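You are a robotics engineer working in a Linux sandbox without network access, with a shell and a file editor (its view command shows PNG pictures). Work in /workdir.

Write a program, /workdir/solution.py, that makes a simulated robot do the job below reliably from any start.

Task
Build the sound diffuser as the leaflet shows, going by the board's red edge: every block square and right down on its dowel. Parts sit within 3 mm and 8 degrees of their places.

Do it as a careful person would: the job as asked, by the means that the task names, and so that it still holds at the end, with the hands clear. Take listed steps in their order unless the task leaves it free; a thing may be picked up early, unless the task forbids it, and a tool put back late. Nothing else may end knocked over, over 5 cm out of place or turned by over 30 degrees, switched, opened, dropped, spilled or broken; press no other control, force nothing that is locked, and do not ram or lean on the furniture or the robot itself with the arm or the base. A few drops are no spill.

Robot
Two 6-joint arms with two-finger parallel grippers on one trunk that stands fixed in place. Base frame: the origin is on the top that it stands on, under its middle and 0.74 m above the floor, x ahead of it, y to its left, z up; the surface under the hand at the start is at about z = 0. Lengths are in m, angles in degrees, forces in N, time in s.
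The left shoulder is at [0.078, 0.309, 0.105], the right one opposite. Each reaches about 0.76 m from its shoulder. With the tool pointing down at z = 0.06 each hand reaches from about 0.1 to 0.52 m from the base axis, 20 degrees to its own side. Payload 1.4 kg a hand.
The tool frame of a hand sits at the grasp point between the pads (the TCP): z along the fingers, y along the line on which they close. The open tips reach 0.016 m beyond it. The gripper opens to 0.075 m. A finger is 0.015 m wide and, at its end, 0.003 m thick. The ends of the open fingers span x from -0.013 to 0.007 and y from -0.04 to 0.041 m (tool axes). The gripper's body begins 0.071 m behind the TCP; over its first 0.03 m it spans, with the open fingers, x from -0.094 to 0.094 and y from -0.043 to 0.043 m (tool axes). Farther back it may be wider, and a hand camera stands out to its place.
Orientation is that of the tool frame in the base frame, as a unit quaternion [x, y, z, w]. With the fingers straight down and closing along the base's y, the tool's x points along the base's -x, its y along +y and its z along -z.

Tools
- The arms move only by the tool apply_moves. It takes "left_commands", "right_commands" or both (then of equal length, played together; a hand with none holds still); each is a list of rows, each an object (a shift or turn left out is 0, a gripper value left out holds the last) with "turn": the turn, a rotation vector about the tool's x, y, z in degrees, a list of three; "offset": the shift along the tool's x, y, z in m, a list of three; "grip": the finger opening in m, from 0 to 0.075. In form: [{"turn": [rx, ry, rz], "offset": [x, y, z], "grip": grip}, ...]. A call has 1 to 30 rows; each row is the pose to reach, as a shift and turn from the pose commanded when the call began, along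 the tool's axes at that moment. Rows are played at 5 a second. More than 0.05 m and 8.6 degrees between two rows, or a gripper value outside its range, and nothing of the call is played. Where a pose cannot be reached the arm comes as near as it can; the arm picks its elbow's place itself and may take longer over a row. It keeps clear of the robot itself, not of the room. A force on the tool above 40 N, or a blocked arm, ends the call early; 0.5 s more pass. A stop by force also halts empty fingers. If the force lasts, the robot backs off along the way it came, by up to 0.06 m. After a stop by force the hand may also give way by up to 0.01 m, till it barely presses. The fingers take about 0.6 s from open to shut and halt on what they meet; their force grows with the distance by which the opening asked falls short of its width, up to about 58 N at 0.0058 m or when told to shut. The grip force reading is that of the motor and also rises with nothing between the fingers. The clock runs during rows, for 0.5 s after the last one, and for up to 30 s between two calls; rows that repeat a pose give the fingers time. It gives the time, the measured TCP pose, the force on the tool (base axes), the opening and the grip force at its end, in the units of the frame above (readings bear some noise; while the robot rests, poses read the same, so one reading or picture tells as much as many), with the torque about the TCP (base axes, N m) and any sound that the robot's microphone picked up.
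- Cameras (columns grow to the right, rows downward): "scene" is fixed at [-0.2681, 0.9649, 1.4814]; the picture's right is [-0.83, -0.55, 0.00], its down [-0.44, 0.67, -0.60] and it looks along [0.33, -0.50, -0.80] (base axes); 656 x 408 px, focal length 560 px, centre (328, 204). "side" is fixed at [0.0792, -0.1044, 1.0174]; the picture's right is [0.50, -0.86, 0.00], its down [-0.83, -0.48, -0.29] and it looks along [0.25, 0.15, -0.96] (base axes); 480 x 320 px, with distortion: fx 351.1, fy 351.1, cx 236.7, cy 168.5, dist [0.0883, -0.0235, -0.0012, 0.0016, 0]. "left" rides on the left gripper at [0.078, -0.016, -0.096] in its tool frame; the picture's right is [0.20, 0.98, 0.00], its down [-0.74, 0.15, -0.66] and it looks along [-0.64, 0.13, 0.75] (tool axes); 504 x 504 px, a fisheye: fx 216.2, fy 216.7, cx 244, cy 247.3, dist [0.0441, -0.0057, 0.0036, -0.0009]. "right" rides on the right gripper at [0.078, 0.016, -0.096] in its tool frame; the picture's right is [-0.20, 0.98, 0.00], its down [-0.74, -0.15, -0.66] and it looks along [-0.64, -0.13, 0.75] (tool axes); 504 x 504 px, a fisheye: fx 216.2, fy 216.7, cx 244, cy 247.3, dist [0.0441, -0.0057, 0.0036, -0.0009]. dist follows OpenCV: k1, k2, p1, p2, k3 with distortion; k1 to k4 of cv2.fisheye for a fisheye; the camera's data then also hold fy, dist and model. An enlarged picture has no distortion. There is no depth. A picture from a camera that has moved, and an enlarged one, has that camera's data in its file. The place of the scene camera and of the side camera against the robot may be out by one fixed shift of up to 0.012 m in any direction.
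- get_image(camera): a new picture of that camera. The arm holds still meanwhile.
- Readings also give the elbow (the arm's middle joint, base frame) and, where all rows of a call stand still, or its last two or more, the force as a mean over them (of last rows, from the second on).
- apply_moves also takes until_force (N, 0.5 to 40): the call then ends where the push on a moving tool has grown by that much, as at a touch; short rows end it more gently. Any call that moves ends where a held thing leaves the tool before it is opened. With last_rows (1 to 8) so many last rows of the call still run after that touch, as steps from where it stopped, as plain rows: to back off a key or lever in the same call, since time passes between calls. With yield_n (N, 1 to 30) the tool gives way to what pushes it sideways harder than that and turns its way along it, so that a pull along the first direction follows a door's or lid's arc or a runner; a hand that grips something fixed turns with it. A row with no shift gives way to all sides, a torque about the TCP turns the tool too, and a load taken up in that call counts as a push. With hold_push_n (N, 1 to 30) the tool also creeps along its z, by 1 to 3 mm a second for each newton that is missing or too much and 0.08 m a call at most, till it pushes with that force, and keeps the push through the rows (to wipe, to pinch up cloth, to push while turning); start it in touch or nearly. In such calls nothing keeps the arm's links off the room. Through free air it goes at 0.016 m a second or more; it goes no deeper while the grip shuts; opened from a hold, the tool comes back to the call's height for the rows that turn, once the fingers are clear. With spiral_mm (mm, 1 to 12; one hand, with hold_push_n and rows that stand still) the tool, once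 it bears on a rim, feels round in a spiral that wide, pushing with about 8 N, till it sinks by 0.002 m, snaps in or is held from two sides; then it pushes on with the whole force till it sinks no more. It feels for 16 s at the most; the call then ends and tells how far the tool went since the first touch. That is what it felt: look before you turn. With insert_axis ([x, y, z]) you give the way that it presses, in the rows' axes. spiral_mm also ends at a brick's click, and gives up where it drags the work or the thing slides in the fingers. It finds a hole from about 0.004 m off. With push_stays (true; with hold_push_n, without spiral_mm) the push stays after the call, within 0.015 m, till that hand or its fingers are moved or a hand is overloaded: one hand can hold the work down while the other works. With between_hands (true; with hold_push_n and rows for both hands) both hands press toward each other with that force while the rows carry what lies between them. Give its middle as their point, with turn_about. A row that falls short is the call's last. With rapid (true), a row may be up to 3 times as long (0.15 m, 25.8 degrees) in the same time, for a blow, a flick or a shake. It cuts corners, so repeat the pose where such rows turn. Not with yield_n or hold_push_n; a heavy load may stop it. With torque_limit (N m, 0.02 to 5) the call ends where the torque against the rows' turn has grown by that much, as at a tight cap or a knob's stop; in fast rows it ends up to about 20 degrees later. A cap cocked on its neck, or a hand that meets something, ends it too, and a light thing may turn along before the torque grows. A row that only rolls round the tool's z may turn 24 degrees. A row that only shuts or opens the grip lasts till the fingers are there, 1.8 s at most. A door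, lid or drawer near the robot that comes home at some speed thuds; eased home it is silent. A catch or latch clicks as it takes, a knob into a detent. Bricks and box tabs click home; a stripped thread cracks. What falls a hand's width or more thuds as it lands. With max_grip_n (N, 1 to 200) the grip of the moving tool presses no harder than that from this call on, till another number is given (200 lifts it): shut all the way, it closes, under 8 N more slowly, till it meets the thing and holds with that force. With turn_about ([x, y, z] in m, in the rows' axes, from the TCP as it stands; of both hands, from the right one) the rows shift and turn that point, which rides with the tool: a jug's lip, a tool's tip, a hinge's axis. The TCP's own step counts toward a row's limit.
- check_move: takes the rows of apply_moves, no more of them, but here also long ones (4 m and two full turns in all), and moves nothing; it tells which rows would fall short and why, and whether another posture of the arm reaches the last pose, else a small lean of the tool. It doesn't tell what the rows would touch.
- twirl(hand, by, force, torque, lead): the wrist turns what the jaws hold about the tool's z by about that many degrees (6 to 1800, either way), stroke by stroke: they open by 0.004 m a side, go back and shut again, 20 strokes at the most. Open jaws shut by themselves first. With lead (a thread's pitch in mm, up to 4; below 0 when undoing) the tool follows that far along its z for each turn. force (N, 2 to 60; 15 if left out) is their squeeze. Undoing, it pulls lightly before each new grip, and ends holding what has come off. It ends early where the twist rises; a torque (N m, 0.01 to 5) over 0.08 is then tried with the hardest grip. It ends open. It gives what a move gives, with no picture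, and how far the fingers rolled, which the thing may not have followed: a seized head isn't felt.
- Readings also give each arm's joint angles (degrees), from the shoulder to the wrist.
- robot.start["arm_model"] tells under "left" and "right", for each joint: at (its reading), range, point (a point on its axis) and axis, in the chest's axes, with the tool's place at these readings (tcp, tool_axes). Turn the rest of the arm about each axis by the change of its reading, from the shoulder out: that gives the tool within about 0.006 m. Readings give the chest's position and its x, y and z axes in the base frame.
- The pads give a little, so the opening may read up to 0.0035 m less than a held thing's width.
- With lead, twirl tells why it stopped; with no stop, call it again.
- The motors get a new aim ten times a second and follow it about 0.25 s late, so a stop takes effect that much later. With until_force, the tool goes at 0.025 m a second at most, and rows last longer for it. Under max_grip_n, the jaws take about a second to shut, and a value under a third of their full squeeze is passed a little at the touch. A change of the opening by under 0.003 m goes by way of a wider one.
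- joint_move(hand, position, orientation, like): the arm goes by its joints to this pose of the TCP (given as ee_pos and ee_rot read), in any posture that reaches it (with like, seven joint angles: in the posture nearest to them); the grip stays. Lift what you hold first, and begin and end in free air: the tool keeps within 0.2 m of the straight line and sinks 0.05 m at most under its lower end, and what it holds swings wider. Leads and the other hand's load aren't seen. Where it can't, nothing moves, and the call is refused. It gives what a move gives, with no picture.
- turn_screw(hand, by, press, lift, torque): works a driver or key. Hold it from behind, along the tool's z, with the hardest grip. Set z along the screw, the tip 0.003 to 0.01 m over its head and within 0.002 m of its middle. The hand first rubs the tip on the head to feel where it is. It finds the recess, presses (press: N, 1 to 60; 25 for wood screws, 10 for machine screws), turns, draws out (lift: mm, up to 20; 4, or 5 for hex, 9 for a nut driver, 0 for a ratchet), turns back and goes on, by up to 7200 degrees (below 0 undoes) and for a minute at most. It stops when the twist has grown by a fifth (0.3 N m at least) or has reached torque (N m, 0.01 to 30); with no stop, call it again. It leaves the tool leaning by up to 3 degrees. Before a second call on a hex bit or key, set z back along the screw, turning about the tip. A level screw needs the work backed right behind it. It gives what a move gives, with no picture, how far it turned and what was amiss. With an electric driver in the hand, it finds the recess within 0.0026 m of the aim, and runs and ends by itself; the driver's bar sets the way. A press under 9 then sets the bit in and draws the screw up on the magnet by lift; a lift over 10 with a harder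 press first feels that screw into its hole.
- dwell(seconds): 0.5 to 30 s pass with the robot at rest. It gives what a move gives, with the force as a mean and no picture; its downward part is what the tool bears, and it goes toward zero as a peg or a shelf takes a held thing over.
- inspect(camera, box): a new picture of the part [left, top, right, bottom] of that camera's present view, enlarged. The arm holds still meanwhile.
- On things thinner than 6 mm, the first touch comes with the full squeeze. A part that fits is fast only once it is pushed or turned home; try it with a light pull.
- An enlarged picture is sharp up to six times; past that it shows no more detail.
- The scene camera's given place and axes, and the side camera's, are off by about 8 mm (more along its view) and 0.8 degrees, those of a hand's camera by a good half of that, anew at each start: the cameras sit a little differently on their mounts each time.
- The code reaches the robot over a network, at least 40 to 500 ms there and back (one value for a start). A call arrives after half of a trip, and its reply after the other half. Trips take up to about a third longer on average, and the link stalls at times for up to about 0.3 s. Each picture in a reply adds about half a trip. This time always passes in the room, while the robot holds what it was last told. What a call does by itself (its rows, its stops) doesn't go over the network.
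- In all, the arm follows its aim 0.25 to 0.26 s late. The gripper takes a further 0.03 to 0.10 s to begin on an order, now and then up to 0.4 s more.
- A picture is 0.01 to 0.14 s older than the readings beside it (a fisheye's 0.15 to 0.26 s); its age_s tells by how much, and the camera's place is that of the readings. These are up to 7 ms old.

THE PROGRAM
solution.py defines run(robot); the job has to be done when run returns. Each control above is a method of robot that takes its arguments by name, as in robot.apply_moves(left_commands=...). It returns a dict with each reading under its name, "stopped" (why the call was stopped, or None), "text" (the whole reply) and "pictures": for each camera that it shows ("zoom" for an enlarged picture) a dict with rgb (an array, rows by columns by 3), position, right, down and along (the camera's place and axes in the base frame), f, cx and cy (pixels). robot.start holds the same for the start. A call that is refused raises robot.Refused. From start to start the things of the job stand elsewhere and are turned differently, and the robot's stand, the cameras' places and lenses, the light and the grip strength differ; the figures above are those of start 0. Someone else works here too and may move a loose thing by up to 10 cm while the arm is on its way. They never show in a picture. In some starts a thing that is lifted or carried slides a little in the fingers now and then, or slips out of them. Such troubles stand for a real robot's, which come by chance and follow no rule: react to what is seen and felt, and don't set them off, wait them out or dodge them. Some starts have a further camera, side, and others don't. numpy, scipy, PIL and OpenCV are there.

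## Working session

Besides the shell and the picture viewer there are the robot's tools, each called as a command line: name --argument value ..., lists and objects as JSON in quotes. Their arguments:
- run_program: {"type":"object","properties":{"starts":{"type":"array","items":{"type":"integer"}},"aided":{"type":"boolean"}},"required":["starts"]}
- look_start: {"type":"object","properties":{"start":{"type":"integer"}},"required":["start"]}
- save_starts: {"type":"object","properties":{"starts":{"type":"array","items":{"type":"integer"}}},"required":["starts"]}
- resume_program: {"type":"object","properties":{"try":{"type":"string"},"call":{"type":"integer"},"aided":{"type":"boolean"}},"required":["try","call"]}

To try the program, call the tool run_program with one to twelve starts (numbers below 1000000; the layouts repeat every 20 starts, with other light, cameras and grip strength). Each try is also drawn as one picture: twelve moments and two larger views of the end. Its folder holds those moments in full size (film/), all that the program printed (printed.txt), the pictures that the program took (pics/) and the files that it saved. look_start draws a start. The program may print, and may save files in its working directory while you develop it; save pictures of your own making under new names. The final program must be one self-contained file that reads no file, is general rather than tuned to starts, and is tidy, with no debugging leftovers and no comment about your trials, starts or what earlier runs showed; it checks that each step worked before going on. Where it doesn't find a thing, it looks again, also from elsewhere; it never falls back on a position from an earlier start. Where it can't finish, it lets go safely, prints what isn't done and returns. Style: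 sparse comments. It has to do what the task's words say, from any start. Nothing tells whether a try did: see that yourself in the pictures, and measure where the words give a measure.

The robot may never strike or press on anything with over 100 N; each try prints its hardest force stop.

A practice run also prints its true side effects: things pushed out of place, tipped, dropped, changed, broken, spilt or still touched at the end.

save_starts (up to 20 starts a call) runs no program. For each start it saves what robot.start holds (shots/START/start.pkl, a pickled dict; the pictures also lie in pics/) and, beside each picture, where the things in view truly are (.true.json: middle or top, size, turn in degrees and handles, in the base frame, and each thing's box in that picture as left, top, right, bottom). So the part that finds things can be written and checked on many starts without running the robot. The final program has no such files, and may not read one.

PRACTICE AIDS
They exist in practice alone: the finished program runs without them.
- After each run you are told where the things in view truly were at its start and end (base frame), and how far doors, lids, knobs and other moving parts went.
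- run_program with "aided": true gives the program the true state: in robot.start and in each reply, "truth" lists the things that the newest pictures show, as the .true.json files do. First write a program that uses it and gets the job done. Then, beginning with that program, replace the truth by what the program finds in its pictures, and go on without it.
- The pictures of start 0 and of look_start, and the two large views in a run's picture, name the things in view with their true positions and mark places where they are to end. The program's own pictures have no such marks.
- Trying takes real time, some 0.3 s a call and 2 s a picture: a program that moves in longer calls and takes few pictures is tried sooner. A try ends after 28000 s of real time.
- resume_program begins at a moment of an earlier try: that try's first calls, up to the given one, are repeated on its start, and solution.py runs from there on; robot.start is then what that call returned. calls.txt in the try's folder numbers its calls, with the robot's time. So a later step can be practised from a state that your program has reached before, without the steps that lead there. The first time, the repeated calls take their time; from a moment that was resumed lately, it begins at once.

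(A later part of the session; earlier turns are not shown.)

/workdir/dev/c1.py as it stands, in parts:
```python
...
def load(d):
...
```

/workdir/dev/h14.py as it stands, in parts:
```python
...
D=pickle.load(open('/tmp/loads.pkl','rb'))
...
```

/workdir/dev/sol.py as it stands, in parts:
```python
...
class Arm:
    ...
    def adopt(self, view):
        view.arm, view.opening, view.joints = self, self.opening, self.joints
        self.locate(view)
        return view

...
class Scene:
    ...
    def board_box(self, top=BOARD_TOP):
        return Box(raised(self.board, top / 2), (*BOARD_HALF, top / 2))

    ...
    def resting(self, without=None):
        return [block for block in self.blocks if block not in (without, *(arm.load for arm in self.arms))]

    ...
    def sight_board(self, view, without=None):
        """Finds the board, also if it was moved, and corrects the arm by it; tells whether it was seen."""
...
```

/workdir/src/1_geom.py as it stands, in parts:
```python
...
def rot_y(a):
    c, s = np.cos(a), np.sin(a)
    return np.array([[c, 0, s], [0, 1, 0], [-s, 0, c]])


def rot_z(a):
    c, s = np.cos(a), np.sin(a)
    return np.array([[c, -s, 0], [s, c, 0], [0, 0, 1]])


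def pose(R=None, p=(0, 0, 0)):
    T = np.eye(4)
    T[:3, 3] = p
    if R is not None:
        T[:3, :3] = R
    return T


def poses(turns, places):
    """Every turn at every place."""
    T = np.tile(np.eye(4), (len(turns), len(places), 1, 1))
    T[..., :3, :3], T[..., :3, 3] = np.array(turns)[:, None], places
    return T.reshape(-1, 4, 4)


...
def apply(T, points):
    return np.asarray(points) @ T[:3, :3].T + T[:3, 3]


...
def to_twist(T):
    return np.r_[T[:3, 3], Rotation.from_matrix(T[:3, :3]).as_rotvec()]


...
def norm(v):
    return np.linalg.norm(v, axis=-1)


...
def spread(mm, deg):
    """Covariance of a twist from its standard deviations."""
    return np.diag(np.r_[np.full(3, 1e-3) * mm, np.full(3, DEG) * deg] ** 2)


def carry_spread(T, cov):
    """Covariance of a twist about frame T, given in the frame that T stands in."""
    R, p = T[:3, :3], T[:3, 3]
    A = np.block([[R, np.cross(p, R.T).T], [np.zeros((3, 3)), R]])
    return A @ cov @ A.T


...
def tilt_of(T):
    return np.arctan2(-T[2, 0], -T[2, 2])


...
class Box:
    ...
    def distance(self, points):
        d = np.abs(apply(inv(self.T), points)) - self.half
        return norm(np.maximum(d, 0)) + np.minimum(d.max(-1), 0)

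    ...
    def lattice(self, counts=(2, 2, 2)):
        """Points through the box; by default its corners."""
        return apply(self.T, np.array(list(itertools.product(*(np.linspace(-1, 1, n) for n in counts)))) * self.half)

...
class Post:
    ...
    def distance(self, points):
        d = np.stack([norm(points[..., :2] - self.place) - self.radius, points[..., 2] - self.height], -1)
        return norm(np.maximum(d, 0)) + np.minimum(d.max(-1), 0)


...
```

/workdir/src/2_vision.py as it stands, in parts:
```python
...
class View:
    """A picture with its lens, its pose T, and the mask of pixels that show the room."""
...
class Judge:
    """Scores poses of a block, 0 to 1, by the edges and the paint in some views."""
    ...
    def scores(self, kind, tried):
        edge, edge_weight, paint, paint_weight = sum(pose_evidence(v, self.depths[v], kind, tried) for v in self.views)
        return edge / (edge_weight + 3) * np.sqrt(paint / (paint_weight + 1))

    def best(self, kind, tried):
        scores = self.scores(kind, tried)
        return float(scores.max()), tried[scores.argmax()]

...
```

View /workdir/v/m.png

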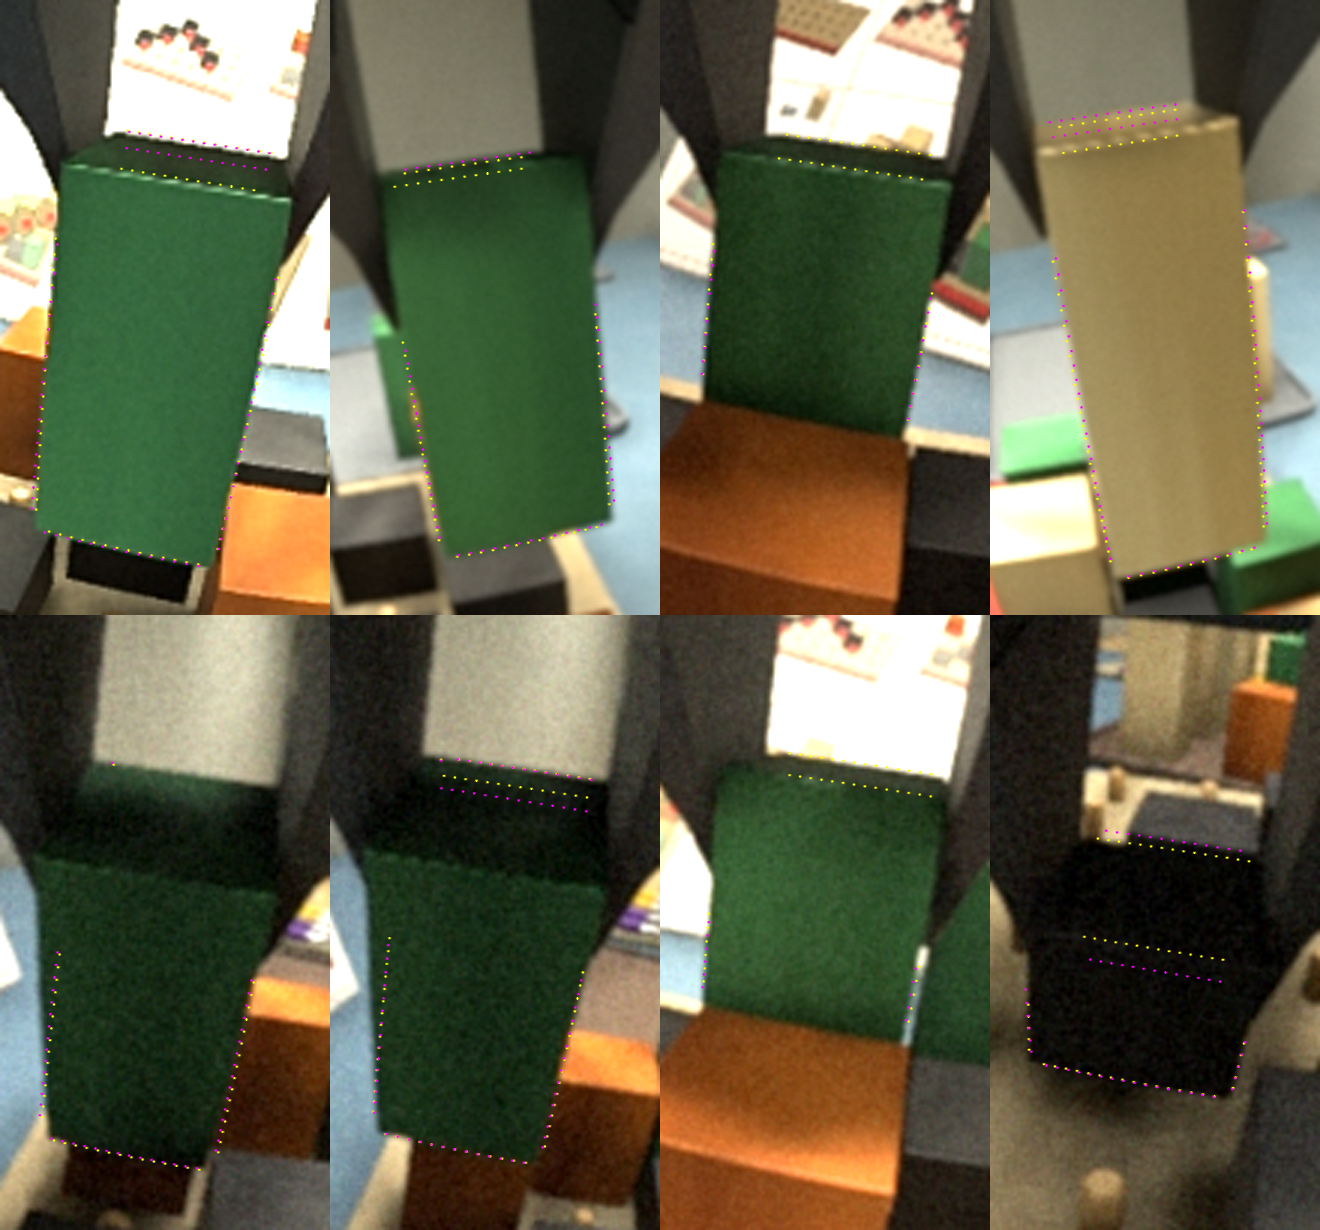

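```bash
cd /workdir/dev; cat g6.py; awk '/call 24[0-9]$/{f=1} f{print; c++} c>16{exit}' ../runs/018_start49/dbg.txt | cut -c1-120; cat > h15.py <<'E'
from h14 import *
np.set_printoptions(precision=2)
for i in map(int,sys.argv[1:]):
    d,n,k,h,s,pic,tr=D[i];job=pickle.loads(s);arm=[x for x in job.arms if x.hand==h][0];view=arm.adopt(View(pic,arm.balance));job.sight_board(view)
    kind=arm.load.kind;tool, judge = view.T @ inv(arm.mount), Judge([view], job.resting())
    def fit_from(T, mm, deg, reaches):
        return judge.fit(kind, T, carry_spread(inv(T) @ tool @ pose(p=PAD), spread((mm, 0.8, mm), (0.4, deg, 0.4))), reaches)
    shifts=Box(pose(p=PAD), (0.016, 0, 0.02)).lattice((17, 1, 21))
    for turn in range(-30,31,3):
        sc,T=judge.best(kind, tool @ poses([rot_y(turn * DEG)], shifts) @ pose(p=-PAD) @ arm.hold);f=fit_from(T,3,3,(3,2))
        print(i,turn,round(sc,2),round(f.support,2),f.count,round(judge.scores(kind,f.T[None])[0],2),(to_twist(pose(p=-PAD)@inv(tool)@f.T@inv(arm.hold)@pose(p=PAD))*MM_DEG).round()[[0,2,4]],end=' | ' if turn%9 else '\n')
E
python3 h15.py 396 397 379
```

```text
from st import *
import io,contextlib
import collections;LOW=collections.defaultdict(set)
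D=pickle.load(open('/tmp/loads.pkl','rb'));rng=np.random.default_rng(1);R=[];t0=time.time()
for d,n,h,st,pic in D:
    job=pickle.loads(st);arm=[x for x in job.arms if x.hand==h][0];view=arm.adopt(View(pic,arm.balance))
    with contextlib.redirect_stdout(io.StringIO()):
        job.sight_board(view);H0=arm.hold;job.sight_load(view);H=arm.hold
        f=fit_block([view],arm.load.kind,view.T@inv(arm.mount)@H,spread(.3,.2),job.resting(),(2,))
        foot=np.array([0,0,-arm.load.half[2]]);z=apply(view.T@inv(arm.mount)@H,foot)[2]
        F=np.c_[np.cross([0,1,0],H[:3,2]),[0,1,0],H[:3,2]]
        if z<.048: LOW[d].add(n)
        big=rng.random()<.5
        sl=np.array([rng.uniform(-4,4),0,rng.uniform(0,16 if big else 6)])*1e-3;a=rng.uniform(-1,1)*(10 if big else 4)
        arm.hold=pose(p=PAD)@pose(rot_y(a*DEG))@pose(p=-PAD+F@sl)@H
        ok=job.sight_load(view)
    e=(apply(arm.hold,foot)-apply(H,foot))@F*1e3
    R.append((arm.load.kind,n not in LOW[d],f.support,norm(e[:2]),abs(e[2]),ok))
    if (norm(e[:2])>2.5 or not ok) and n not in LOW[d]: print(d,n,NAMES[arm.load.kind],'z %.0f sup %.2f/%d'%(z*1e3,f.support,f.count),sl*1e3,round(a),e,to_twist(arm.hold@inv(H))[4]/DEG//1,ok)
R=np.array(R)
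for hi in(1,0):
  for k in range(4):
    r=R[(R[:,0]==k)&(R[:,1]==hi)]
    if len(r): print('hover' if hi else 'low',NAMES[k],len(r),'lateral pct',np.percentile(r[:,3],[50,90,97]),'>2.5:',(r[:,3]>2.5).sum(),'z',np.percentile(r[:,4],[50,90,97]))
print(time.time()-t0)
left long [0.315 0.321 0.045] 0 20 (3, 2) -76 20 merit 0.94 friction 1.3 call 245
    block 0.59 0.96/78 [ 0.8 -0.1 -0.8]
    gripped 0.0372 [-0.3  0.2 -0.1  0.   0.2  0.3]
    board 0.98/328 [ 0.2 -1.   0.2 -0.   0.   0. ]
    load 0.65/69 [-0.5 -0.1  0.2 -0.2  0.2 -0.1]
    load again 0.70/46 [ 8.1 -0.7 -2.8  0.  21.9 -0. ]
    hover    [-3.1  7.4 82.6] [ 0.1 21.9 -0.2] [ 1.7 -2.2  1.5]
    rim      [-0.5  0.9 60.4] [0.1 0.3 0.2] [ 1.5 -1.2  1.5]
    STOP left stopped in row 6 (left hand): the force on the tool changed by as much as was asked; the commanded pose no
    between  [-1.9 -1.4 48.2] [-0.3 -0.4 -0.5] [-4.7  3.  -0.5]
    board 0.91/393 [ 1.4 -0.5 -0.1 -0.1  0.1 -0.3]
    load 0.68/46 [-0.   0.5  0.3  0.1 -0.   0. ]
    load again 0.77/73 [ 0.6  0.3 -1.   0.2 -3.9  0. ]
    board 0.96/342 [ 0.  -0.6  0.2 -0.1  0.   0.1]
    load 0.66/73 [ 0.1  0.2 -0.   0.2  0.   0. ]
    load again 0.72/46 [-0.2  0.2  0.2  0.3 -0.4  0. ]
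    hover    [ 2.4  0.6 82.1] [ 0.3 -0.4  0.1] [-0.8  0.9 -1.1]
    board 0.91/393 [ 1.6 -1.  -0.3 -0.   0.1 -0.3]
396 -30 0.4 0.76 60 0.42 [  4.  14. -29.] | 396 -27 0.43 0.79 62 0.48 [  7.  11. -28.]
396 -24 0.46 0.93 68 0.58 [ 16.   1. -24.] | 396 -21 0.44 0.92 69 0.58 [ 16.   1. -24.] | 396 -18 0.41 0.78 69 0.45 [ 13.   1. -21.]
396 -15 0.42 0.76 70 0.45 [ 10.   2. -16.] | 396 -12 0.42 0.68 67 0.39 [  2.   6. -12.] | 396 -9 0.48 0.49 73 0.46 [ 11.  -3. -10.]
396 -6 0.49 0.51 76 0.47 [10. -5. -6.] | 396 -3 0.43 0.78 73 0.49 [ 2.  1. -4.] | 396 0 0.58 0.71 45 0.6 [ 0. -0. -1.]
396 3 0.48 0.74 58 0.53 [-2.  1.  3.] | 396 6 0.47 0.73 60 0.49 [-4.  3.  6.] | 396 9 0.48 0.7 60 0.53 [-5.  4.  9.]
396 12 0.5 0.7 59 0.52 [-7.  6. 12.] | 396 15 0.49 0.66 60 0.49 [-8.  6. 15.] | 396 18 0.47 0.64 58 0.49 [-9.  7. 18.]
396 21 0.48 0.58 60 0.47 [-9.  7. 20.] | 396 24 0.43 0.63 59 0.41 [-10.   8.  23.] | 396 27 0.41 0.62 60 0.41 [-16.  13.  27.]
396 30 0.42 0.62 59 0.41 [-16.  12.  30.] |     board 0.96/341 [-0.2 -1.   0.3 -0.1  0.   0.1]
397 -30 0.38 0.67 63 0.4 [ 16.   2. -30.] | 397 -27 0.42 0.65 64 0.47 [ 17.   1. -28.]
397 -24 0.45 0.88 68 0.56 [ 16.  -1. -22.] | 397 -21 0.55 0.94 68 0.61 [ 15.  -1. -20.] | 397 -18 0.5 0.94 68 0.61 [ 15.  -1. -20.]
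397 -15 0.46 0.77 68 0.51 [ 11.   0. -16.] | 397 -12 0.51 0.7 70 0.55 [  8.   1. -11.] | 397 -9 0.48 0.71 71 0.51 [ 6.  1. -9.]
397 -6 0.49 0.7 69 0.48 [ 6.  1. -9.] | 397 -3 0.5 0.72 71 0.52 [ 2.  1. -3.] | 397 0 0.53 0.66 73 0.54 [-0.  0.  0.]
397 3 0.53 0.65 72 0.49 [-0.  0.  0.] | 397 6 0.54 0.71 59 0.54 [-3. -0.  6.] | 397 9 0.52 0.72 58 0.53 [-4.  1.  8.]
397 12 0.48 0.66 60 0.5 [-6.  3. 11.] | 397 15 0.44 0.65 59 0.46 [-8.  4. 14.] | 397 18 0.48 0.66 56 0.39 [-17.  13.  17.]
397 21 0.49 0.56 56 0.49 [-16.  12.  21.] | 397 24 0.5 0.6 59 0.46 [-12.   7.  25.] | 397 27 0.43 0.59 58 0.43 [-12.   7.  27.]
397 30 0.43 0.63 59 0.44 [-12.   7.  29.] |     board 0.95/255 [ 0.5 -0.8 -0.4  0.2  0.1 -0.2]
379 -30 0.36 0.68 59 0.36 [  5.  16. -28.] | 379 -27 0.35 0.71 58 0.36 [  2.  -0. -26.]
379 -24 0.42 0.74 54 0.4 [  1.   0. -23.] | 379 -21 0.41 0.75 54 0.38 [  1.   0. -21.] | 379 -18 0.44 0.68 54 0.37 [  1.   0. -18.]
379 -15 0.48 0.77 55 0.48 [  1.  -0. -13.] | 379 -12 0.48 0.79 54 0.48 [  1.  -1. -10.] | 379 -9 0.5 0.85 53 0.49 [ 1. -1. -9.]
379 -6 0.49 0.81 54 0.53 [ 1. -1. -7.] | 379 -3 0.52 0.74 56 0.56 [ 1. -3. -2.] | 379 0 0.47 0.74 56 0.57 [ 1. -3. -2.]
379 3 0.4 0.71 55 0.37 [ 3. -6.  2.] | 379 6 0.42 0.73 55 0.39 [ 1. -1.  5.] | 379 9 0.41 0.66 42 0.41 [-15.  -5.   8.]
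379 12 0.38 0.68 62 0.37 [  6. -12.  10.] | 379 15 0.37 0.73 56 0.34 [ 1.  2. 16.] | 379 18 0.42 0.73 14 0.42 [-16. -12.  18.]
379 21 0.39 0.76 55 0.34 [ 0.  5. 21.] | 379 24 0.38 0.81 54 0.35 [ 0.  6. 24.] | 379 27 0.33 0.73 29 0.29 [-9. -1. 27.]
379 30 0.38 0.74 42 0.31 [ 2.  6. 29.] | 
```

```bash
cd /workdir/dev; cat > h16.py <<'E'
from h14 import *
def trial(i):
    d,n,k,h,s,pic,tr=D[i]
    if k>2: return []
    job=pickle.loads(s);arm=[x for x in job.arms if x.hand==h][0];view=arm.adopt(View(pic,arm.balance))
    if job.board_box(1).distance(arm.T[:3,3])>0: return []
    kind=arm.load.kind
    def setup(job,arm,view):
        with contextlib.redirect_stdout(io.StringIO()): job.sight_board(view)
        tool,judge=view.T@inv(arm.mount),Judge([view],job.resting())
        return tool,judge,lambda T,mm,deg,re: judge.fit(kind,T,carry_spread(inv(T)@tool@pose(p=PAD),spread((mm,.8,mm),(.4,deg,.4))),re)
    j1=pickle.loads(D[i-k+1][4]);a1=[x for x in j1.arms if x.hand==h][0];t1,_,f1=setup(j1,a1,a1.adopt(View(D[i-k+1][5],a1.balance)))
    H=inv(t1)@f1(t1@a1.hold,1.2,.3,(5,3,2)).T;H0=a1.hold if k==1 else H
    tool,judge,fit_from=setup(job,arm,view);T=tool@H
    B=[t for t in tr if 'board' in t['name']]
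    if not B: return []
    W=job.board@inv(pose(rot_z(B[0]['yaw']*DEG),np.array(B[0]['centre'])*[1,1,0]))
    t=min((t for t in tr if 'block' in t['name']),key=lambda t:norm(apply(W,t['centre'])-T[:3,3]))
    if norm(apply(W,t['centre'])-T[:3,3])>3 or abs(t['tilt']-np.arccos(min(T[2,2],1))/DEG)>1.3: return []
    rng=np.random.default_rng(i);foot=np.array([0,0,-arm.load.half[2]]);F=np.c_[np.cross([0,1,0],H[:3,2]),[0,1,0],H[:3,2]];out=[]
    for mode in (0,1+i%3):
        sl=np.array([rng.uniform(-1,1)*(0,2,4,2)[mode],0,rng.uniform(0,1)*(0,6,16,-3)[mode]])*1e-3;a=rng.uniform(-1,1)*(0,4,10,22)[mode]
        P=pose(p=PAD)@pose(rot_y(a*DEG))@pose(p=-PAD+F@sl)@H0
        def feat(f,rank=1,turn=0):
            h=inv(tool)@f.T;e=(apply(h,foot)-apply(H,foot))@F*1e3;m=to_twist(pose(p=-PAD)@h@inv(P)@pose(p=PAD))
            return (f.support,f.count,judge.scores(kind,f.T[None])[0],norm(m[3:])/DEG,*(m[:3]@F*1e3)[[0,2]],rank,abs(turn),norm(e[:2]),abs(e[2]),abs(to_twist(h@inv(H))[4])/DEG,abs(f.twist[3:]).max()/DEG,norm(f.twist[:3])*1e3)
        C=[feat(fit_from(tool@P,1.2,.3,(5,3,2)))];shifts=Box(pose(p=PAD),(0.016,0,0.02)).lattice((17,1,21))
        for turn,(sc,T) in [(0,(1,tool@P))]+[(turn,judge.best(kind,tool@poses([rot_y(turn*DEG)],shifts)@pose(p=-PAD)@P)) for turn in range(-30,31,3)]:
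            C+=[feat(fit_from(T,3,3,re),sc,turn) for re in((6,3,2),(3,2))]
        out.append(((i,k,kind,mode,tilt_of(arm.T)/DEG),np.array(C)))
    return out
if __name__=='__main__':
    with Pool(2) as p: R=sum(p.map(trial,range(len(D)),8),[])
    pickle.dump((np.array([r[0] for r in R]),np.array([r[1] for r in R])),open('/tmp/cand.pkl','wb'));print(len(R))
E
time OMP_NUM_THREADS=1 python3 h16.py
```

```text
1354
real	6m28.184s
user	12m36.228s
sys	0m7.188s
```

```bash
cd /workdir && ls . dev runs | head -120 && wc -l src/*.py && cat dev/h16.py
```

```text
.:
dev
mont.py
pics
runs
sheet.py
shots
solution.py
src
start0
v

dev:
__pycache__
a1.py
a2.py
a3.py
a4.py
a5.py
audit.py
b1.py
b2.py
b3.py
build.py
c1.py
c2.py
chk.py
collect.py
d1.py
d2.py
d3.py
e.py
e1.py
ed.py
ev.py
f1.py
f2.py
f3.py
f4.py
final.py
g1.py
g10.py
g11.py
g12.py
g13.py
g2.py
g3.py
g4.py
g5.py
g6.py
g7.py
g8.py
g9.py
h1.py
h10.py
h11.py
h12.py
h13.py
h14.py
h15.py
h16.py
h2.py
h3.py
h4.py
h5.py
h6.py
h7.py
h8.py
h9.py
harness.py
hooks.py
kin.py
map.py
mk.sh
notes.py
p2.py
p3.py
p4.py
plansim.py
rec.py
replay.py
sol.py
solution_v1.py
st.py
tm.py
tr.py
trk0.py

runs:
007_start0
007_start3
007_start8
008_start11
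008_start16
008_start18
008_start2
009_start0
010_start1
013_start2
014_start24
014_start25
014_start38
015_start26
015_start27
015_start28
015_start29
016_start33
016_start34
016_start35
016_start36
016_start37
016_start39
016_start40
016_start43
016_start58
017_start41
017_start44
017_start50
017_start51
017_start52
  257 src/1_geom.py
  532 src/2_vision.py
  306 src/3_arm.py
  348 src/4_scene.py
  503 src/5_job.py
 1946 total
from h14 import *
def trial(i):
    d,n,k,h,s,pic,tr=D[i]
    if k>2: return []
    job=pickle.loads(s);arm=[x for x in job.arms if x.hand==h][0];view=arm.adopt(View(pic,arm.balance))
    if job.board_box(1).distance(arm.T[:3,3])>0: return []
    kind=arm.load.kind
    def setup(job,arm,view):
        with contextlib.redirect_stdout(io.StringIO()): job.sight_board(view)
        tool,judge=view.T@inv(arm.mount),Judge([view],job.resting())
        return tool,judge,lambda T,mm,deg,re: judge.fit(kind,T,carry_spread(inv(T)@tool@pose(p=PAD),spread((mm,.8,mm),(.4,deg,.4))),re)
    j1=pickle.loads(D[i-k+1][4]);a1=[x for x in j1.arms if x.hand==h][0];t1,_,f1=setup(j1,a1,a1.adopt(View(D[i-k+1][5],a1.balance)))
    H=inv(t1)@f1(t1@a1.hold,1.2,.3,(5,3,2)).T;H0=a1.hold if k==1 else H
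    tool,judge,fit_from=setup(job,arm,view);T=tool@H
    B=[t for t in tr if 'board' in t['name']]
    if not B: return []
    W=job.board@inv(pose(rot_z(B[0]['yaw']*DEG),np.array(B[0]['centre'])*[1,1,0]))
    t=min((t for t in tr if 'block' in t['name']),key=lambda t:norm(apply(W,t['centre'])-T[:3,3]))
    if norm(apply(W,t['centre'])-T[:3,3])>3 or abs(t['tilt']-np.arccos(min(T[2,2],1))/DEG)>1.3: return []
    rng=np.random.default_rng(i);foot=np.array([0,0,-arm.load.half[2]]);F=np.c_[np.cross([0,1,0],H[:3,2]),[0,1,0],H[:3,2]];out=[]
    for mode in (0,1+i%3):
        sl=np.array([rng.uniform(-1,1)*(0,2,4,2)[mode],0,rng.uniform(0,1)*(0,6,16,-3)[mode]])*1e-3;a=rng.uniform(-1,1)*(0,4,10,22)[mode]
        P=pose(p=PAD)@pose(rot_y(a*DEG))@pose(p=-PAD+F@sl)@H0
        def feat(f,rank=1,turn=0):
            h=inv(tool)@f.T;e=(apply(h,foot)-apply(H,foot))@F*1e3;m=to_twist(pose(p=-PAD)@h@inv(P)@pose(p=PAD))
            return (f.support,f.count,judge.scores(kind,f.T[None])[0],norm(m[3:])/DEG,*(m[:3]@F*1e3)[[0,2]],rank,abs(turn),norm(e[:2]),abs(e[2]),abs(to_twist(h@inv(H))[4])/DEG,abs(f.twist[3:]).max()/DEG,norm(f.twist[:3])*1e3)
        C=[feat(fit_from(tool@P,1.2,.3,(5,3,2)))];shifts=Box(pose(p=PAD),(0.016,0,0.02)).lattice((17,1,21))
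        for turn,(sc,T) in [(0,(1,tool@P))]+[(turn,judge.best(kind,tool@poses([rot_y(turn*DEG)],shifts)@pose(p=-PAD)@P)) for turn in range(-30,31,3)]:
            C+=[feat(fit_from(T,3,3,re),sc,turn) for re in((6,3,2),(3,2))]
        out.append(((i,k,kind,mode,tilt_of(arm.T)/DEG),np.array(C)))
    return out
if __name__=='__main__':
    with Pool(2) as p: R=sum(p.map(trial,range(len(D)),8),[])
    pickle.dump((np.array([r[0] for r in R]),np.array([r[1] for r in R])),open('/tmp/cand.pkl','wb'));print(len(R))
```

```bash
cd /workdir && cat src/4_scene.py
```

```text
# ---------------------------------------------------------------- what stands where

RINGS = {"left": (70, 35, -5, -45), "right": (-10, 25, 60)}
PARKED = {"left": 50 * DEG, "right": -15 * DEG}
ROBOT = [Post(np.zeros(2), 0.05, 1.0)] + [Post(shoulder, 0.062, 0.15) for shoulder in SHOULDERS.values()]
UNSEEN = Box(pose(p=(0.6, 0, 0)), (0.45, 1.0, 0.115))


class Scene:
    """Finds the board, the leaflet and the blocks with the hands' cameras and keeps track of them."""

    def __init__(self, robot):
        self.arms = [Arm(robot, hand) for hand in SHOULDERS]
        self.board = self.plan = self.leaflet = self.clutter = self.active = None
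        self.blocks = []
        robot.job = self  # DBG

    def board_box(self, top=BOARD_TOP):
        return Box(raised(self.board, top / 2), (*BOARD_HALF, top / 2))

    def placed(self):
        return {block.cell: block for block in self.blocks if block.cell}

    def open_cells(self):
        return [cell for cell in CELLS if cell not in self.placed()]

    def resting(self, without=None):
        return [block for block in self.blocks if block not in (without, *(arm.load for arm in self.arms))]

    def loose(self):
        return [block for block in self.resting() if not block.cell]

    def missing(self):
        have = [block.kind for block in self.blocks]
        return [kind for kind in range(4) if list(self.plan.values()).count(kind) > have.count(kind)]

    def obstacles(self, without=None):
        things = ROBOT + [self.leaflet] * bool(self.leaflet)
        if not self.clutter:
            return things + [UNSEEN]
        dowels = [Post(apply(self.board, CELLS[cell]), DOWEL_RADIUS, BOARD_TOP + DOWEL) for cell in self.open_cells()]
        return things + [self.board_box(), self.clutter] + dowels + self.resting(without)

    def park(self, arm):
        arm.travel(arm.outward(PARKED[arm.hand], 0.2, 0.23, 28 * DEG), self.obstacles())

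    def use(self, arm):
        if self.active not in (None, arm):
            self.park(self.active)
        self.active = arm

    def view_from(self, arm, T):
        self.use(arm)
        arm.travel(T, self.obstacles())
        return arm.look()

    def is_clear(self, arm, T, gap=0.025):
        q = arm.joints_for(T)
        return (joint_margin(q) > 4 * DEG
                and arm.clearances([q], arm.opening, self.obstacles(), arm.carried())[0] > gap)

    def vantage(self, arm, point, turn):
        """A pose from which the hand's camera looks down on the point, if there is one."""
        heading = arm.bearing(point) + turn
        for back, z, tilt in itertools.product((0.07, 0.12, 0.02, 0.18, 0.25), (0.19, 0.23, 0.27), (26, 34, 42)):
            T = tool_pose(np.r_[point[:2] - back * rot_z(heading)[:2, 0], z], heading, tilt * DEG)
            if self.is_clear(arm, T):
                return T
        return None

    def look_round(self, point, turns=(-30, 30)):
        arm = next((arm for arm in self.arms if arm.load), None) or min(
            self.arms, key=lambda arm: norm(point - SHOULDERS[arm.hand]) - 0.08 * (arm is self.active))
        vantages = (self.vantage(arm, point, turn * DEG) for turn in turns)
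        return [self.view_from(arm, T) for T in vantages if T is not None]

    # The first look round

    def raise_hands(self):
        for arm in self.arms:
            if arm.T[2, 3] < 0.155:
                arm.move(tool_pose(np.r_[arm.T[:2, 3], 0.175], heading_of(arm.T), 14 * DEG), grip=WIDE_OPEN)

    def survey(self):
        self.raise_hands()
        self.park(self.arms[0])
        self.blocks, views = [], []
        for arm in self.arms[::-1]:
            ring = [self.view_from(arm, arm.outward(b * DEG, 0.2, 0.23, 28 * DEG)) for b in RINGS[arm.hand]]
            if not arm.find_fingers(ring):
                ring += [self.view_from(arm, arm.outward(b * DEG, 0.24, 0.19, 18 * DEG)) for b in RINGS[arm.hand]]
                arm.find_fingers(ring)
            views += ring
        for view in views:
            view.arm.locate(view)
        page, H = self.read_leaflet(views)
        self.leaflet = leaflet_box(page, H)
        views += self.find_board(views)
        for arm in self.arms:
            views += [self.view_from(arm, T) for T in self.board_vantages(arm)]
        self.calibrate(views)
        page.arm.locate(page)
        self.leaflet = leaflet_box(page, H)
        hints = self.take_stock(views)
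        self.search(hints + [np.array([0.35, y, 0]) for y in (0.5, 0.65, -0.15, -0.3)])
        self.clutter = Cloud(clutter(views, self.blocks, self.board_box(), (0.08, -0.42), (0.52, 0.72)))

    def read_leaflet(self, views):
        for arm in self.arms:
            spots = [((r - l) * (b - t), view.eye + 0.4 * view.rays(((l + r) / 2, (t + b) / 2)))
                     for view in views if view.arm is arm for l, t, r, b in sheet_boxes(view)]
            bearing = arm.bearing(max((spot for spot in spots if spot[1][0] > 0.35), key=lambda spot: spot[0],
                                      default=(0, np.array([0.5, 0, 0])))[1])
            for turn, radius in ((0, 0.24), (-12, 0.2), (12, 0.26), (-30, 0.24), (30, 0.24)):
                T = arm.outward(np.clip(bearing + turn * DEG, -1, 1), radius, 0.25, 50 * DEG)
                for l, t, r, b in sheet_boxes(self.view_from(arm, T)):
                    page = arm.zoom((max(l - 8, 0), max(t - 8, 0), min(r + 8, 503), min(b + 8, 503)))
                    self.plan, H = read_plan(page)
                    if self.plan:
                        print("  plan", ["".join("KOGW"[self.plan[i, j]] for i in range(6)) for j in (2, 1, 0)])  # DBG
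                        return page, H
        raise Trouble("the leaflet's plan could not be read")

    @staticmethod
    def sight_bare_board(view):
        score, T = find_bare_board(view)
        fit = fit_bare_board(view, T, spread(15, 4), (14, 8, 4, 2)) if score > 0.3 else None
        return fit if fit and fit.support > 0.94 and fit.count > 50 else None

    def find_board(self, views):
        more = []
        others = [(arm, arm.outward(b * DEG, 0.27, 0.26, 30 * DEG)) for arm in self.arms for b in (-50, -20, 15, 50)]
        while True:
            fits = [fit for fit in map(self.sight_bare_board, more[-1:] or views) if fit]
            if fits:
                self.board = levelled(max(fits, key=lambda fit: fit.count).T)
                return more
            if not others:
                raise Trouble("the board was not found")
            more.append(self.view_from(*others.pop(0)))

    def board_vantages(self, arm, count=6):
        """Postures as unlike each other as can be, all with the board in view."""
        rng = np.random.default_rng(0)
        top = apply(self.board, grid(-BOARD_HALF, BOARD_HALF + 0.01, 0.055, BOARD_TOP).reshape(-1, 3))
        options = []
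        for tried in range(6000):
            T = arm.outward(*rng.uniform((-1.5, 0.15, 0.17, 0.14), (1.5, 0.5, 0.3, 0.73)))
            T[:3, :3] = rot_z(rng.uniform(-0.9, 0.9)) @ T[:3, :3]
            rays = unit(apply(inv(T @ arm.mount), top))
            in_view = ((rays[:, 2] > 0.5) & (rays[:, 1] < -0.12)).mean() > 0.85
            near = norm(T[:3, 3] - self.board[:3, 3]) < 0.33 + 0.1 * (tried > 4000)
            if in_view and near and T[0, 3] > 0.14 and self.is_clear(arm, T, 0.03):
                options.append(T)
            if len(options) >= (80 if tried < 3000 else 20):
                break
        if not options:
            return []
        joints = np.array([arm.joints_for(T) for T in options])
        chosen = [0]
        for _ in range(count):
            chosen.append(norm(joints[:, None] - joints[chosen]).min(1).argmax())
        return [options[i] for i in sorted(set(chosen[1:]), key=lambda i: joints[i, 0])]

    def calibrate(self, views):
        """Learns each arm's errors and each camera's colour cast from the views of the bare board."""
        cells = np.array(list(CELLS.values()))
        for rough in (True, False):
            near = [view for view in views
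                    if view.shows(apply(self.board, cells)).mean() > 0.6 and norm(view.eye - self.board[:3, 3]) < 0.56]
            fits = {view: self.sight_bare_board(view) if rough
                    else fit_bare_board(view, self.board, spread(5, 1.5), (6, 3, 2)) for view in near}
            sightings = [(view, inv(view.T) @ fit.T, fit.cov)
                         for view, fit in fits.items() if fit and fit.support > 0.85]
            if len(sightings) < 4:
                raise Trouble("the board was not seen well enough")
            self.board, residuals = calibrate(self.arms, sightings, self.board)
            print("  calibration", "".join(v.arm.hand[0] for v, _, _ in sightings), residuals.max().round(1))  # DBG
            for arm in self.arms:
                wood = [sample(view.smooth, view.to_pixels(apply(seen, cells + [0.02, 0.02, 0])))
                        for view, seen, _ in sightings if view.arm is arm]
                if wood:
                    colour = np.median(np.vstack(wood), 0)
                    arm.balance = arm.balance * np.exp([0.15, 0, -0.34]) * colour[1] / colour
            for view in views:
                view.arm.locate(view)
                view.set_balance(view.arm.balance)

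    # Finding blocks

    def take_stock(self, views):
        """Adds missing blocks that stand in the views, and gives the places that are worth a closer look."""
        judge, found = Judge(views, self.resting()), []
        for kind in self.missing() if views else ():
            for place in standing_candidates(views, kind, (0.08, -0.5), (0.64, 0.82)):
                judge.views = nearest_views(views, np.r_[place, HEIGHTS[kind]], (), 4)
                foot = np.r_[place, 0.01]
                if (judge.views and all(post.distance(foot) > 0.03 for post in ROBOT)
                        and all(box.distance(foot) > 0.005 for box in [self.board_box()] + self.resting())):
                    found.append((*judge.standing(kind, np.r_[place, HEIGHTS[kind] / 2 + 0.003], 0.015), kind))
        hints = []
        for score, fit, kind in sorted(found, key=lambda f: -f[0]):
            block = Block(kind, levelled(fit.T, fit.T[2, 3]))
            if score > 0.28 and block.gap(self.resting()) > -0.005:
                if score > 0.47 and fit.support > 0.68 and kind in self.missing():
                    self.blocks.append(block)
                else:
                    hints.append(block.middle * [1, 1, 0])
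        print("  stock", len(self.blocks), self.missing(), len(hints))  # DBG
        return hints

    def search(self, points):
        """Looks round each of these points in turn while blocks are missing."""
        looked = []
        for point in points:
            if not self.missing():
                return
            if any(norm(point - other) < 0.09 for other in looked):
                continue
            looked.append(point)
            views, known = self.look_round(point, (-50, 0, 50)), list(self.blocks)
            if len(views) < 3:
                views += self.look_round(point, (25, -25))
            self.forget_absent(views)
            self.take_stock(views)
            for kind in self.missing() if len(views) > 1 else ():
                while kind in self.missing() and self.add_fallen(views, kind, point):
                    pass
            for block in self.blocks:
                if block not in known:
                    block.doubt = -0.5 * block.upright()
                    self.find_hole(views, block)

    def add_fallen(self, views, kind, point):
        score, fit = Judge(views, self.resting() + [self.board_box(BOARD_TOP - 0.003)]).anyhow(kind, point, 0.16)
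        print("  fallen", NAMES[kind], round(score, 2), fit and (round(float(fit.support), 2), fit.count, fit.T[:3, 3].round(3), fit.T[:3, 2].round(2)))  # DBG
        if score < 0.45 or fit.support < 0.7:
            return False
        block = Block(kind, fit.T if fit.T[2, 2] > 0 else fit.T @ pose(rot_x(np.pi)))
        if block.gap(self.resting() + ROBOT) < -0.007:
            return False
        self.blocks.append(block)
        return True

    def find_hole(self, views, block):
        """Turns a stray block's frame over if its hole shows at the other end, and tells whether it did."""
        if block.doubt is None:
            return False
        block.doubt = 0.6 * block.doubt + hole_at_top(views, block, self.resting(block))
        print("    doubt", round(block.doubt, 2))  # DBG
        if block.doubt <= 0:
            return False
        block.T, block.doubt = block.T @ pose(rot_x(np.pi)), -block.doubt
        return True

    def forget_absent(self, views, within=0.4):
        """Strikes off the loose blocks that the views should show and do not."""
        gone = []
        for block in self.loose():
            fits = {view: fit_block([view], block.kind, block.T, spread(2.5, (1, 1, 3)), self.resting(block))
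                    for view in views if norm(view.eye - block.middle) < within}
            clear = [view for view, fit in fits.items() if fit.count > 30]
            if clear and not (any(fits[view].support > 0.68 for view in clear)
                              or any(self.sight_block(view, block) for view in clear)):
                print("  absent", NAMES[block.kind], block.middle.round(3))  # DBG
                gone.append(block)
        self.blocks = [block for block in self.blocks if block not in gone]
        return gone

    # Close looks

    def assembly_marks(self, view, T, without=None):
        blocks = [Block(b.kind, T @ b.on_board) for b in self.placed().values() if b is not without]
        others = self.loose() + [without] * bool(without)
        if view.arm.load:
            others.append(Block(view.arm.load.kind, view.T @ inv(view.arm.mount) @ view.arm.hold))
        marks = [unhidden(view, board_marks(view, T, self.open_cells()), blocks + others)]
        for block in blocks:
            marks.append(unhidden(view, box_marks(view, block.T, block.half, block.kind, feet=False),
                                  [b for b in blocks + others if b is not block]))
        return np.vstack(marks)

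    def sight_board(self, view, without=None):
        """Finds the board, also if it was moved, and corrects the arm by it; tells whether it was seen."""
        def fit_from(T, mm, deg, reaches):
            cov = carry_spread(inv(T) @ view.T, CAMERA_SPREAD) + spread((mm, mm, 0), (0, 0, deg))
            return Fit([view], lambda v, P: self.assembly_marks(v, P, without), T, cov, reaches)

        fit = fit_from(self.board, 1.5, 0.6, (6, 3, 2))
        print("    board %.2f/%d" % (fit.support, fit.count), (fit.twist * MM_DEG).round(1))  # DBG
        if fit.support < 0.75 and fit.count:
            moved = moved_poses(view, self.board, self.assembly_marks(view, self.board, without))
            fits = [fit] + [fit_from(T, 5, 3, (10, 5, 3, 2)) for T in moved]
            fit = max(fits, key=lambda f: f.support * (f.count > 50))
            print("    board again %.2f/%d" % (fit.support, fit.count), (to_twist(inv(self.board) @ fit.T) * MM_DEG).round(1))  # DBG
        if fit.support < 0.65 or fit.count < 25:
            return False
        self.board = levelled(fit.T)
        for block in self.placed().values():
            block.T = self.board @ block.on_board
        view.arm.drift = self.board @ inv(fit.T) @ view.arm.drift
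        view.T = self.board @ inv(fit.T) @ view.T
        return True

    def sight_load(self, view):
        """Finds how the block sits in the fingers, also if it slid; tells whether it was seen."""
        arm, kind, others = view.arm, view.arm.load.kind, self.resting()
        tool, judge = view.T @ inv(arm.mount), Judge([view], others)

        def fit_from(T, mm, deg, reaches):
            cov = carry_spread(inv(T) @ tool @ pose(p=PAD), spread((mm, 0.8, mm), (0.4, deg, 0.4)))
            return judge.fit(kind, T, cov, reaches)

        def worth(fit):
            turn = norm(to_twist(inv(tool @ arm.hold) @ fit.T)[3:]) / DEG
            return fit.support + 0.7 * judge.scores(kind, fit.T[None])[0] - 0.007 * turn

        fit = fit_from(tool @ arm.hold, 1.2, 0.3, (5, 3, 2))
        print("    load %.2f/%d" % (fit.support, fit.count), (fit.twist * MM_DEG).round(1))  # DBG
        if fit.support < 0.85 or abs(fit.twist[3:]).max() > 0.7 * DEG or norm(fit.twist[:3]) > 0.003:
            shifts, ranked = Box(pose(p=PAD), (0.016, 0, 0.02)).lattice((17, 1, 21)), [(1, tool @ arm.hold)]
            for turn in range(-36, 37, 3):
                score, T = judge.best(kind, tool @ poses([rot_y(turn * DEG)], shifts) @ pose(p=-PAD) @ arm.hold)
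                ranked.append((score - 0.005 * abs(turn), T))
            slid = max((fit_from(T, 3, 3, reaches) for _, T in sorted(ranked, key=lambda r: -r[0])[:8]
                        for reaches in ((6, 3, 2), (3, 2))), key=worth)
            print("    load again %.2f/%d %.2f" % (slid.support, slid.count, worth(slid) - worth(fit)), (to_twist(inv(tool @ arm.hold) @ slid.T) * MM_DEG).round(1))  # DBG
            if worth(slid) > worth(fit) + 0.04:
                fit = slid
        if fit.support > 0.6:
            arm.hold = inv(tool) @ fit.T
        return fit.support > 0.6

    def sight_block(self, view, block):
        """Finds a loose block near where it was; tells whether it was seen."""
        judge = Judge([view], self.resting(block))
        turns = [rot_z(a * DEG) @ block.T[:3, :3] for a in range(-12, 13, 4)]
        places = Box(pose(p=block.middle), (0.01, 0.01, 0.002)).lattice((11, 11, 3))
        score, T = judge.best(block.kind, poses(turns, places))
        lean = 0.4 if block.T[2, 2] > 0.9995 else 2
        fit = judge.fit(block.kind, T, spread(2, (lean, lean, 4)))
        print("    block %.2f %.2f/%d" % (score, fit.support, fit.count), ((fit.T - block.T)[:3, 3] * 1e3).round(1))  # DBG
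        if score + fit.support < 1.18:
            return False
        block.T = levelled(fit.T, fit.T[2, 3]) if fit.T[2, 2] > 0.9995 else fit.T
        return True
```

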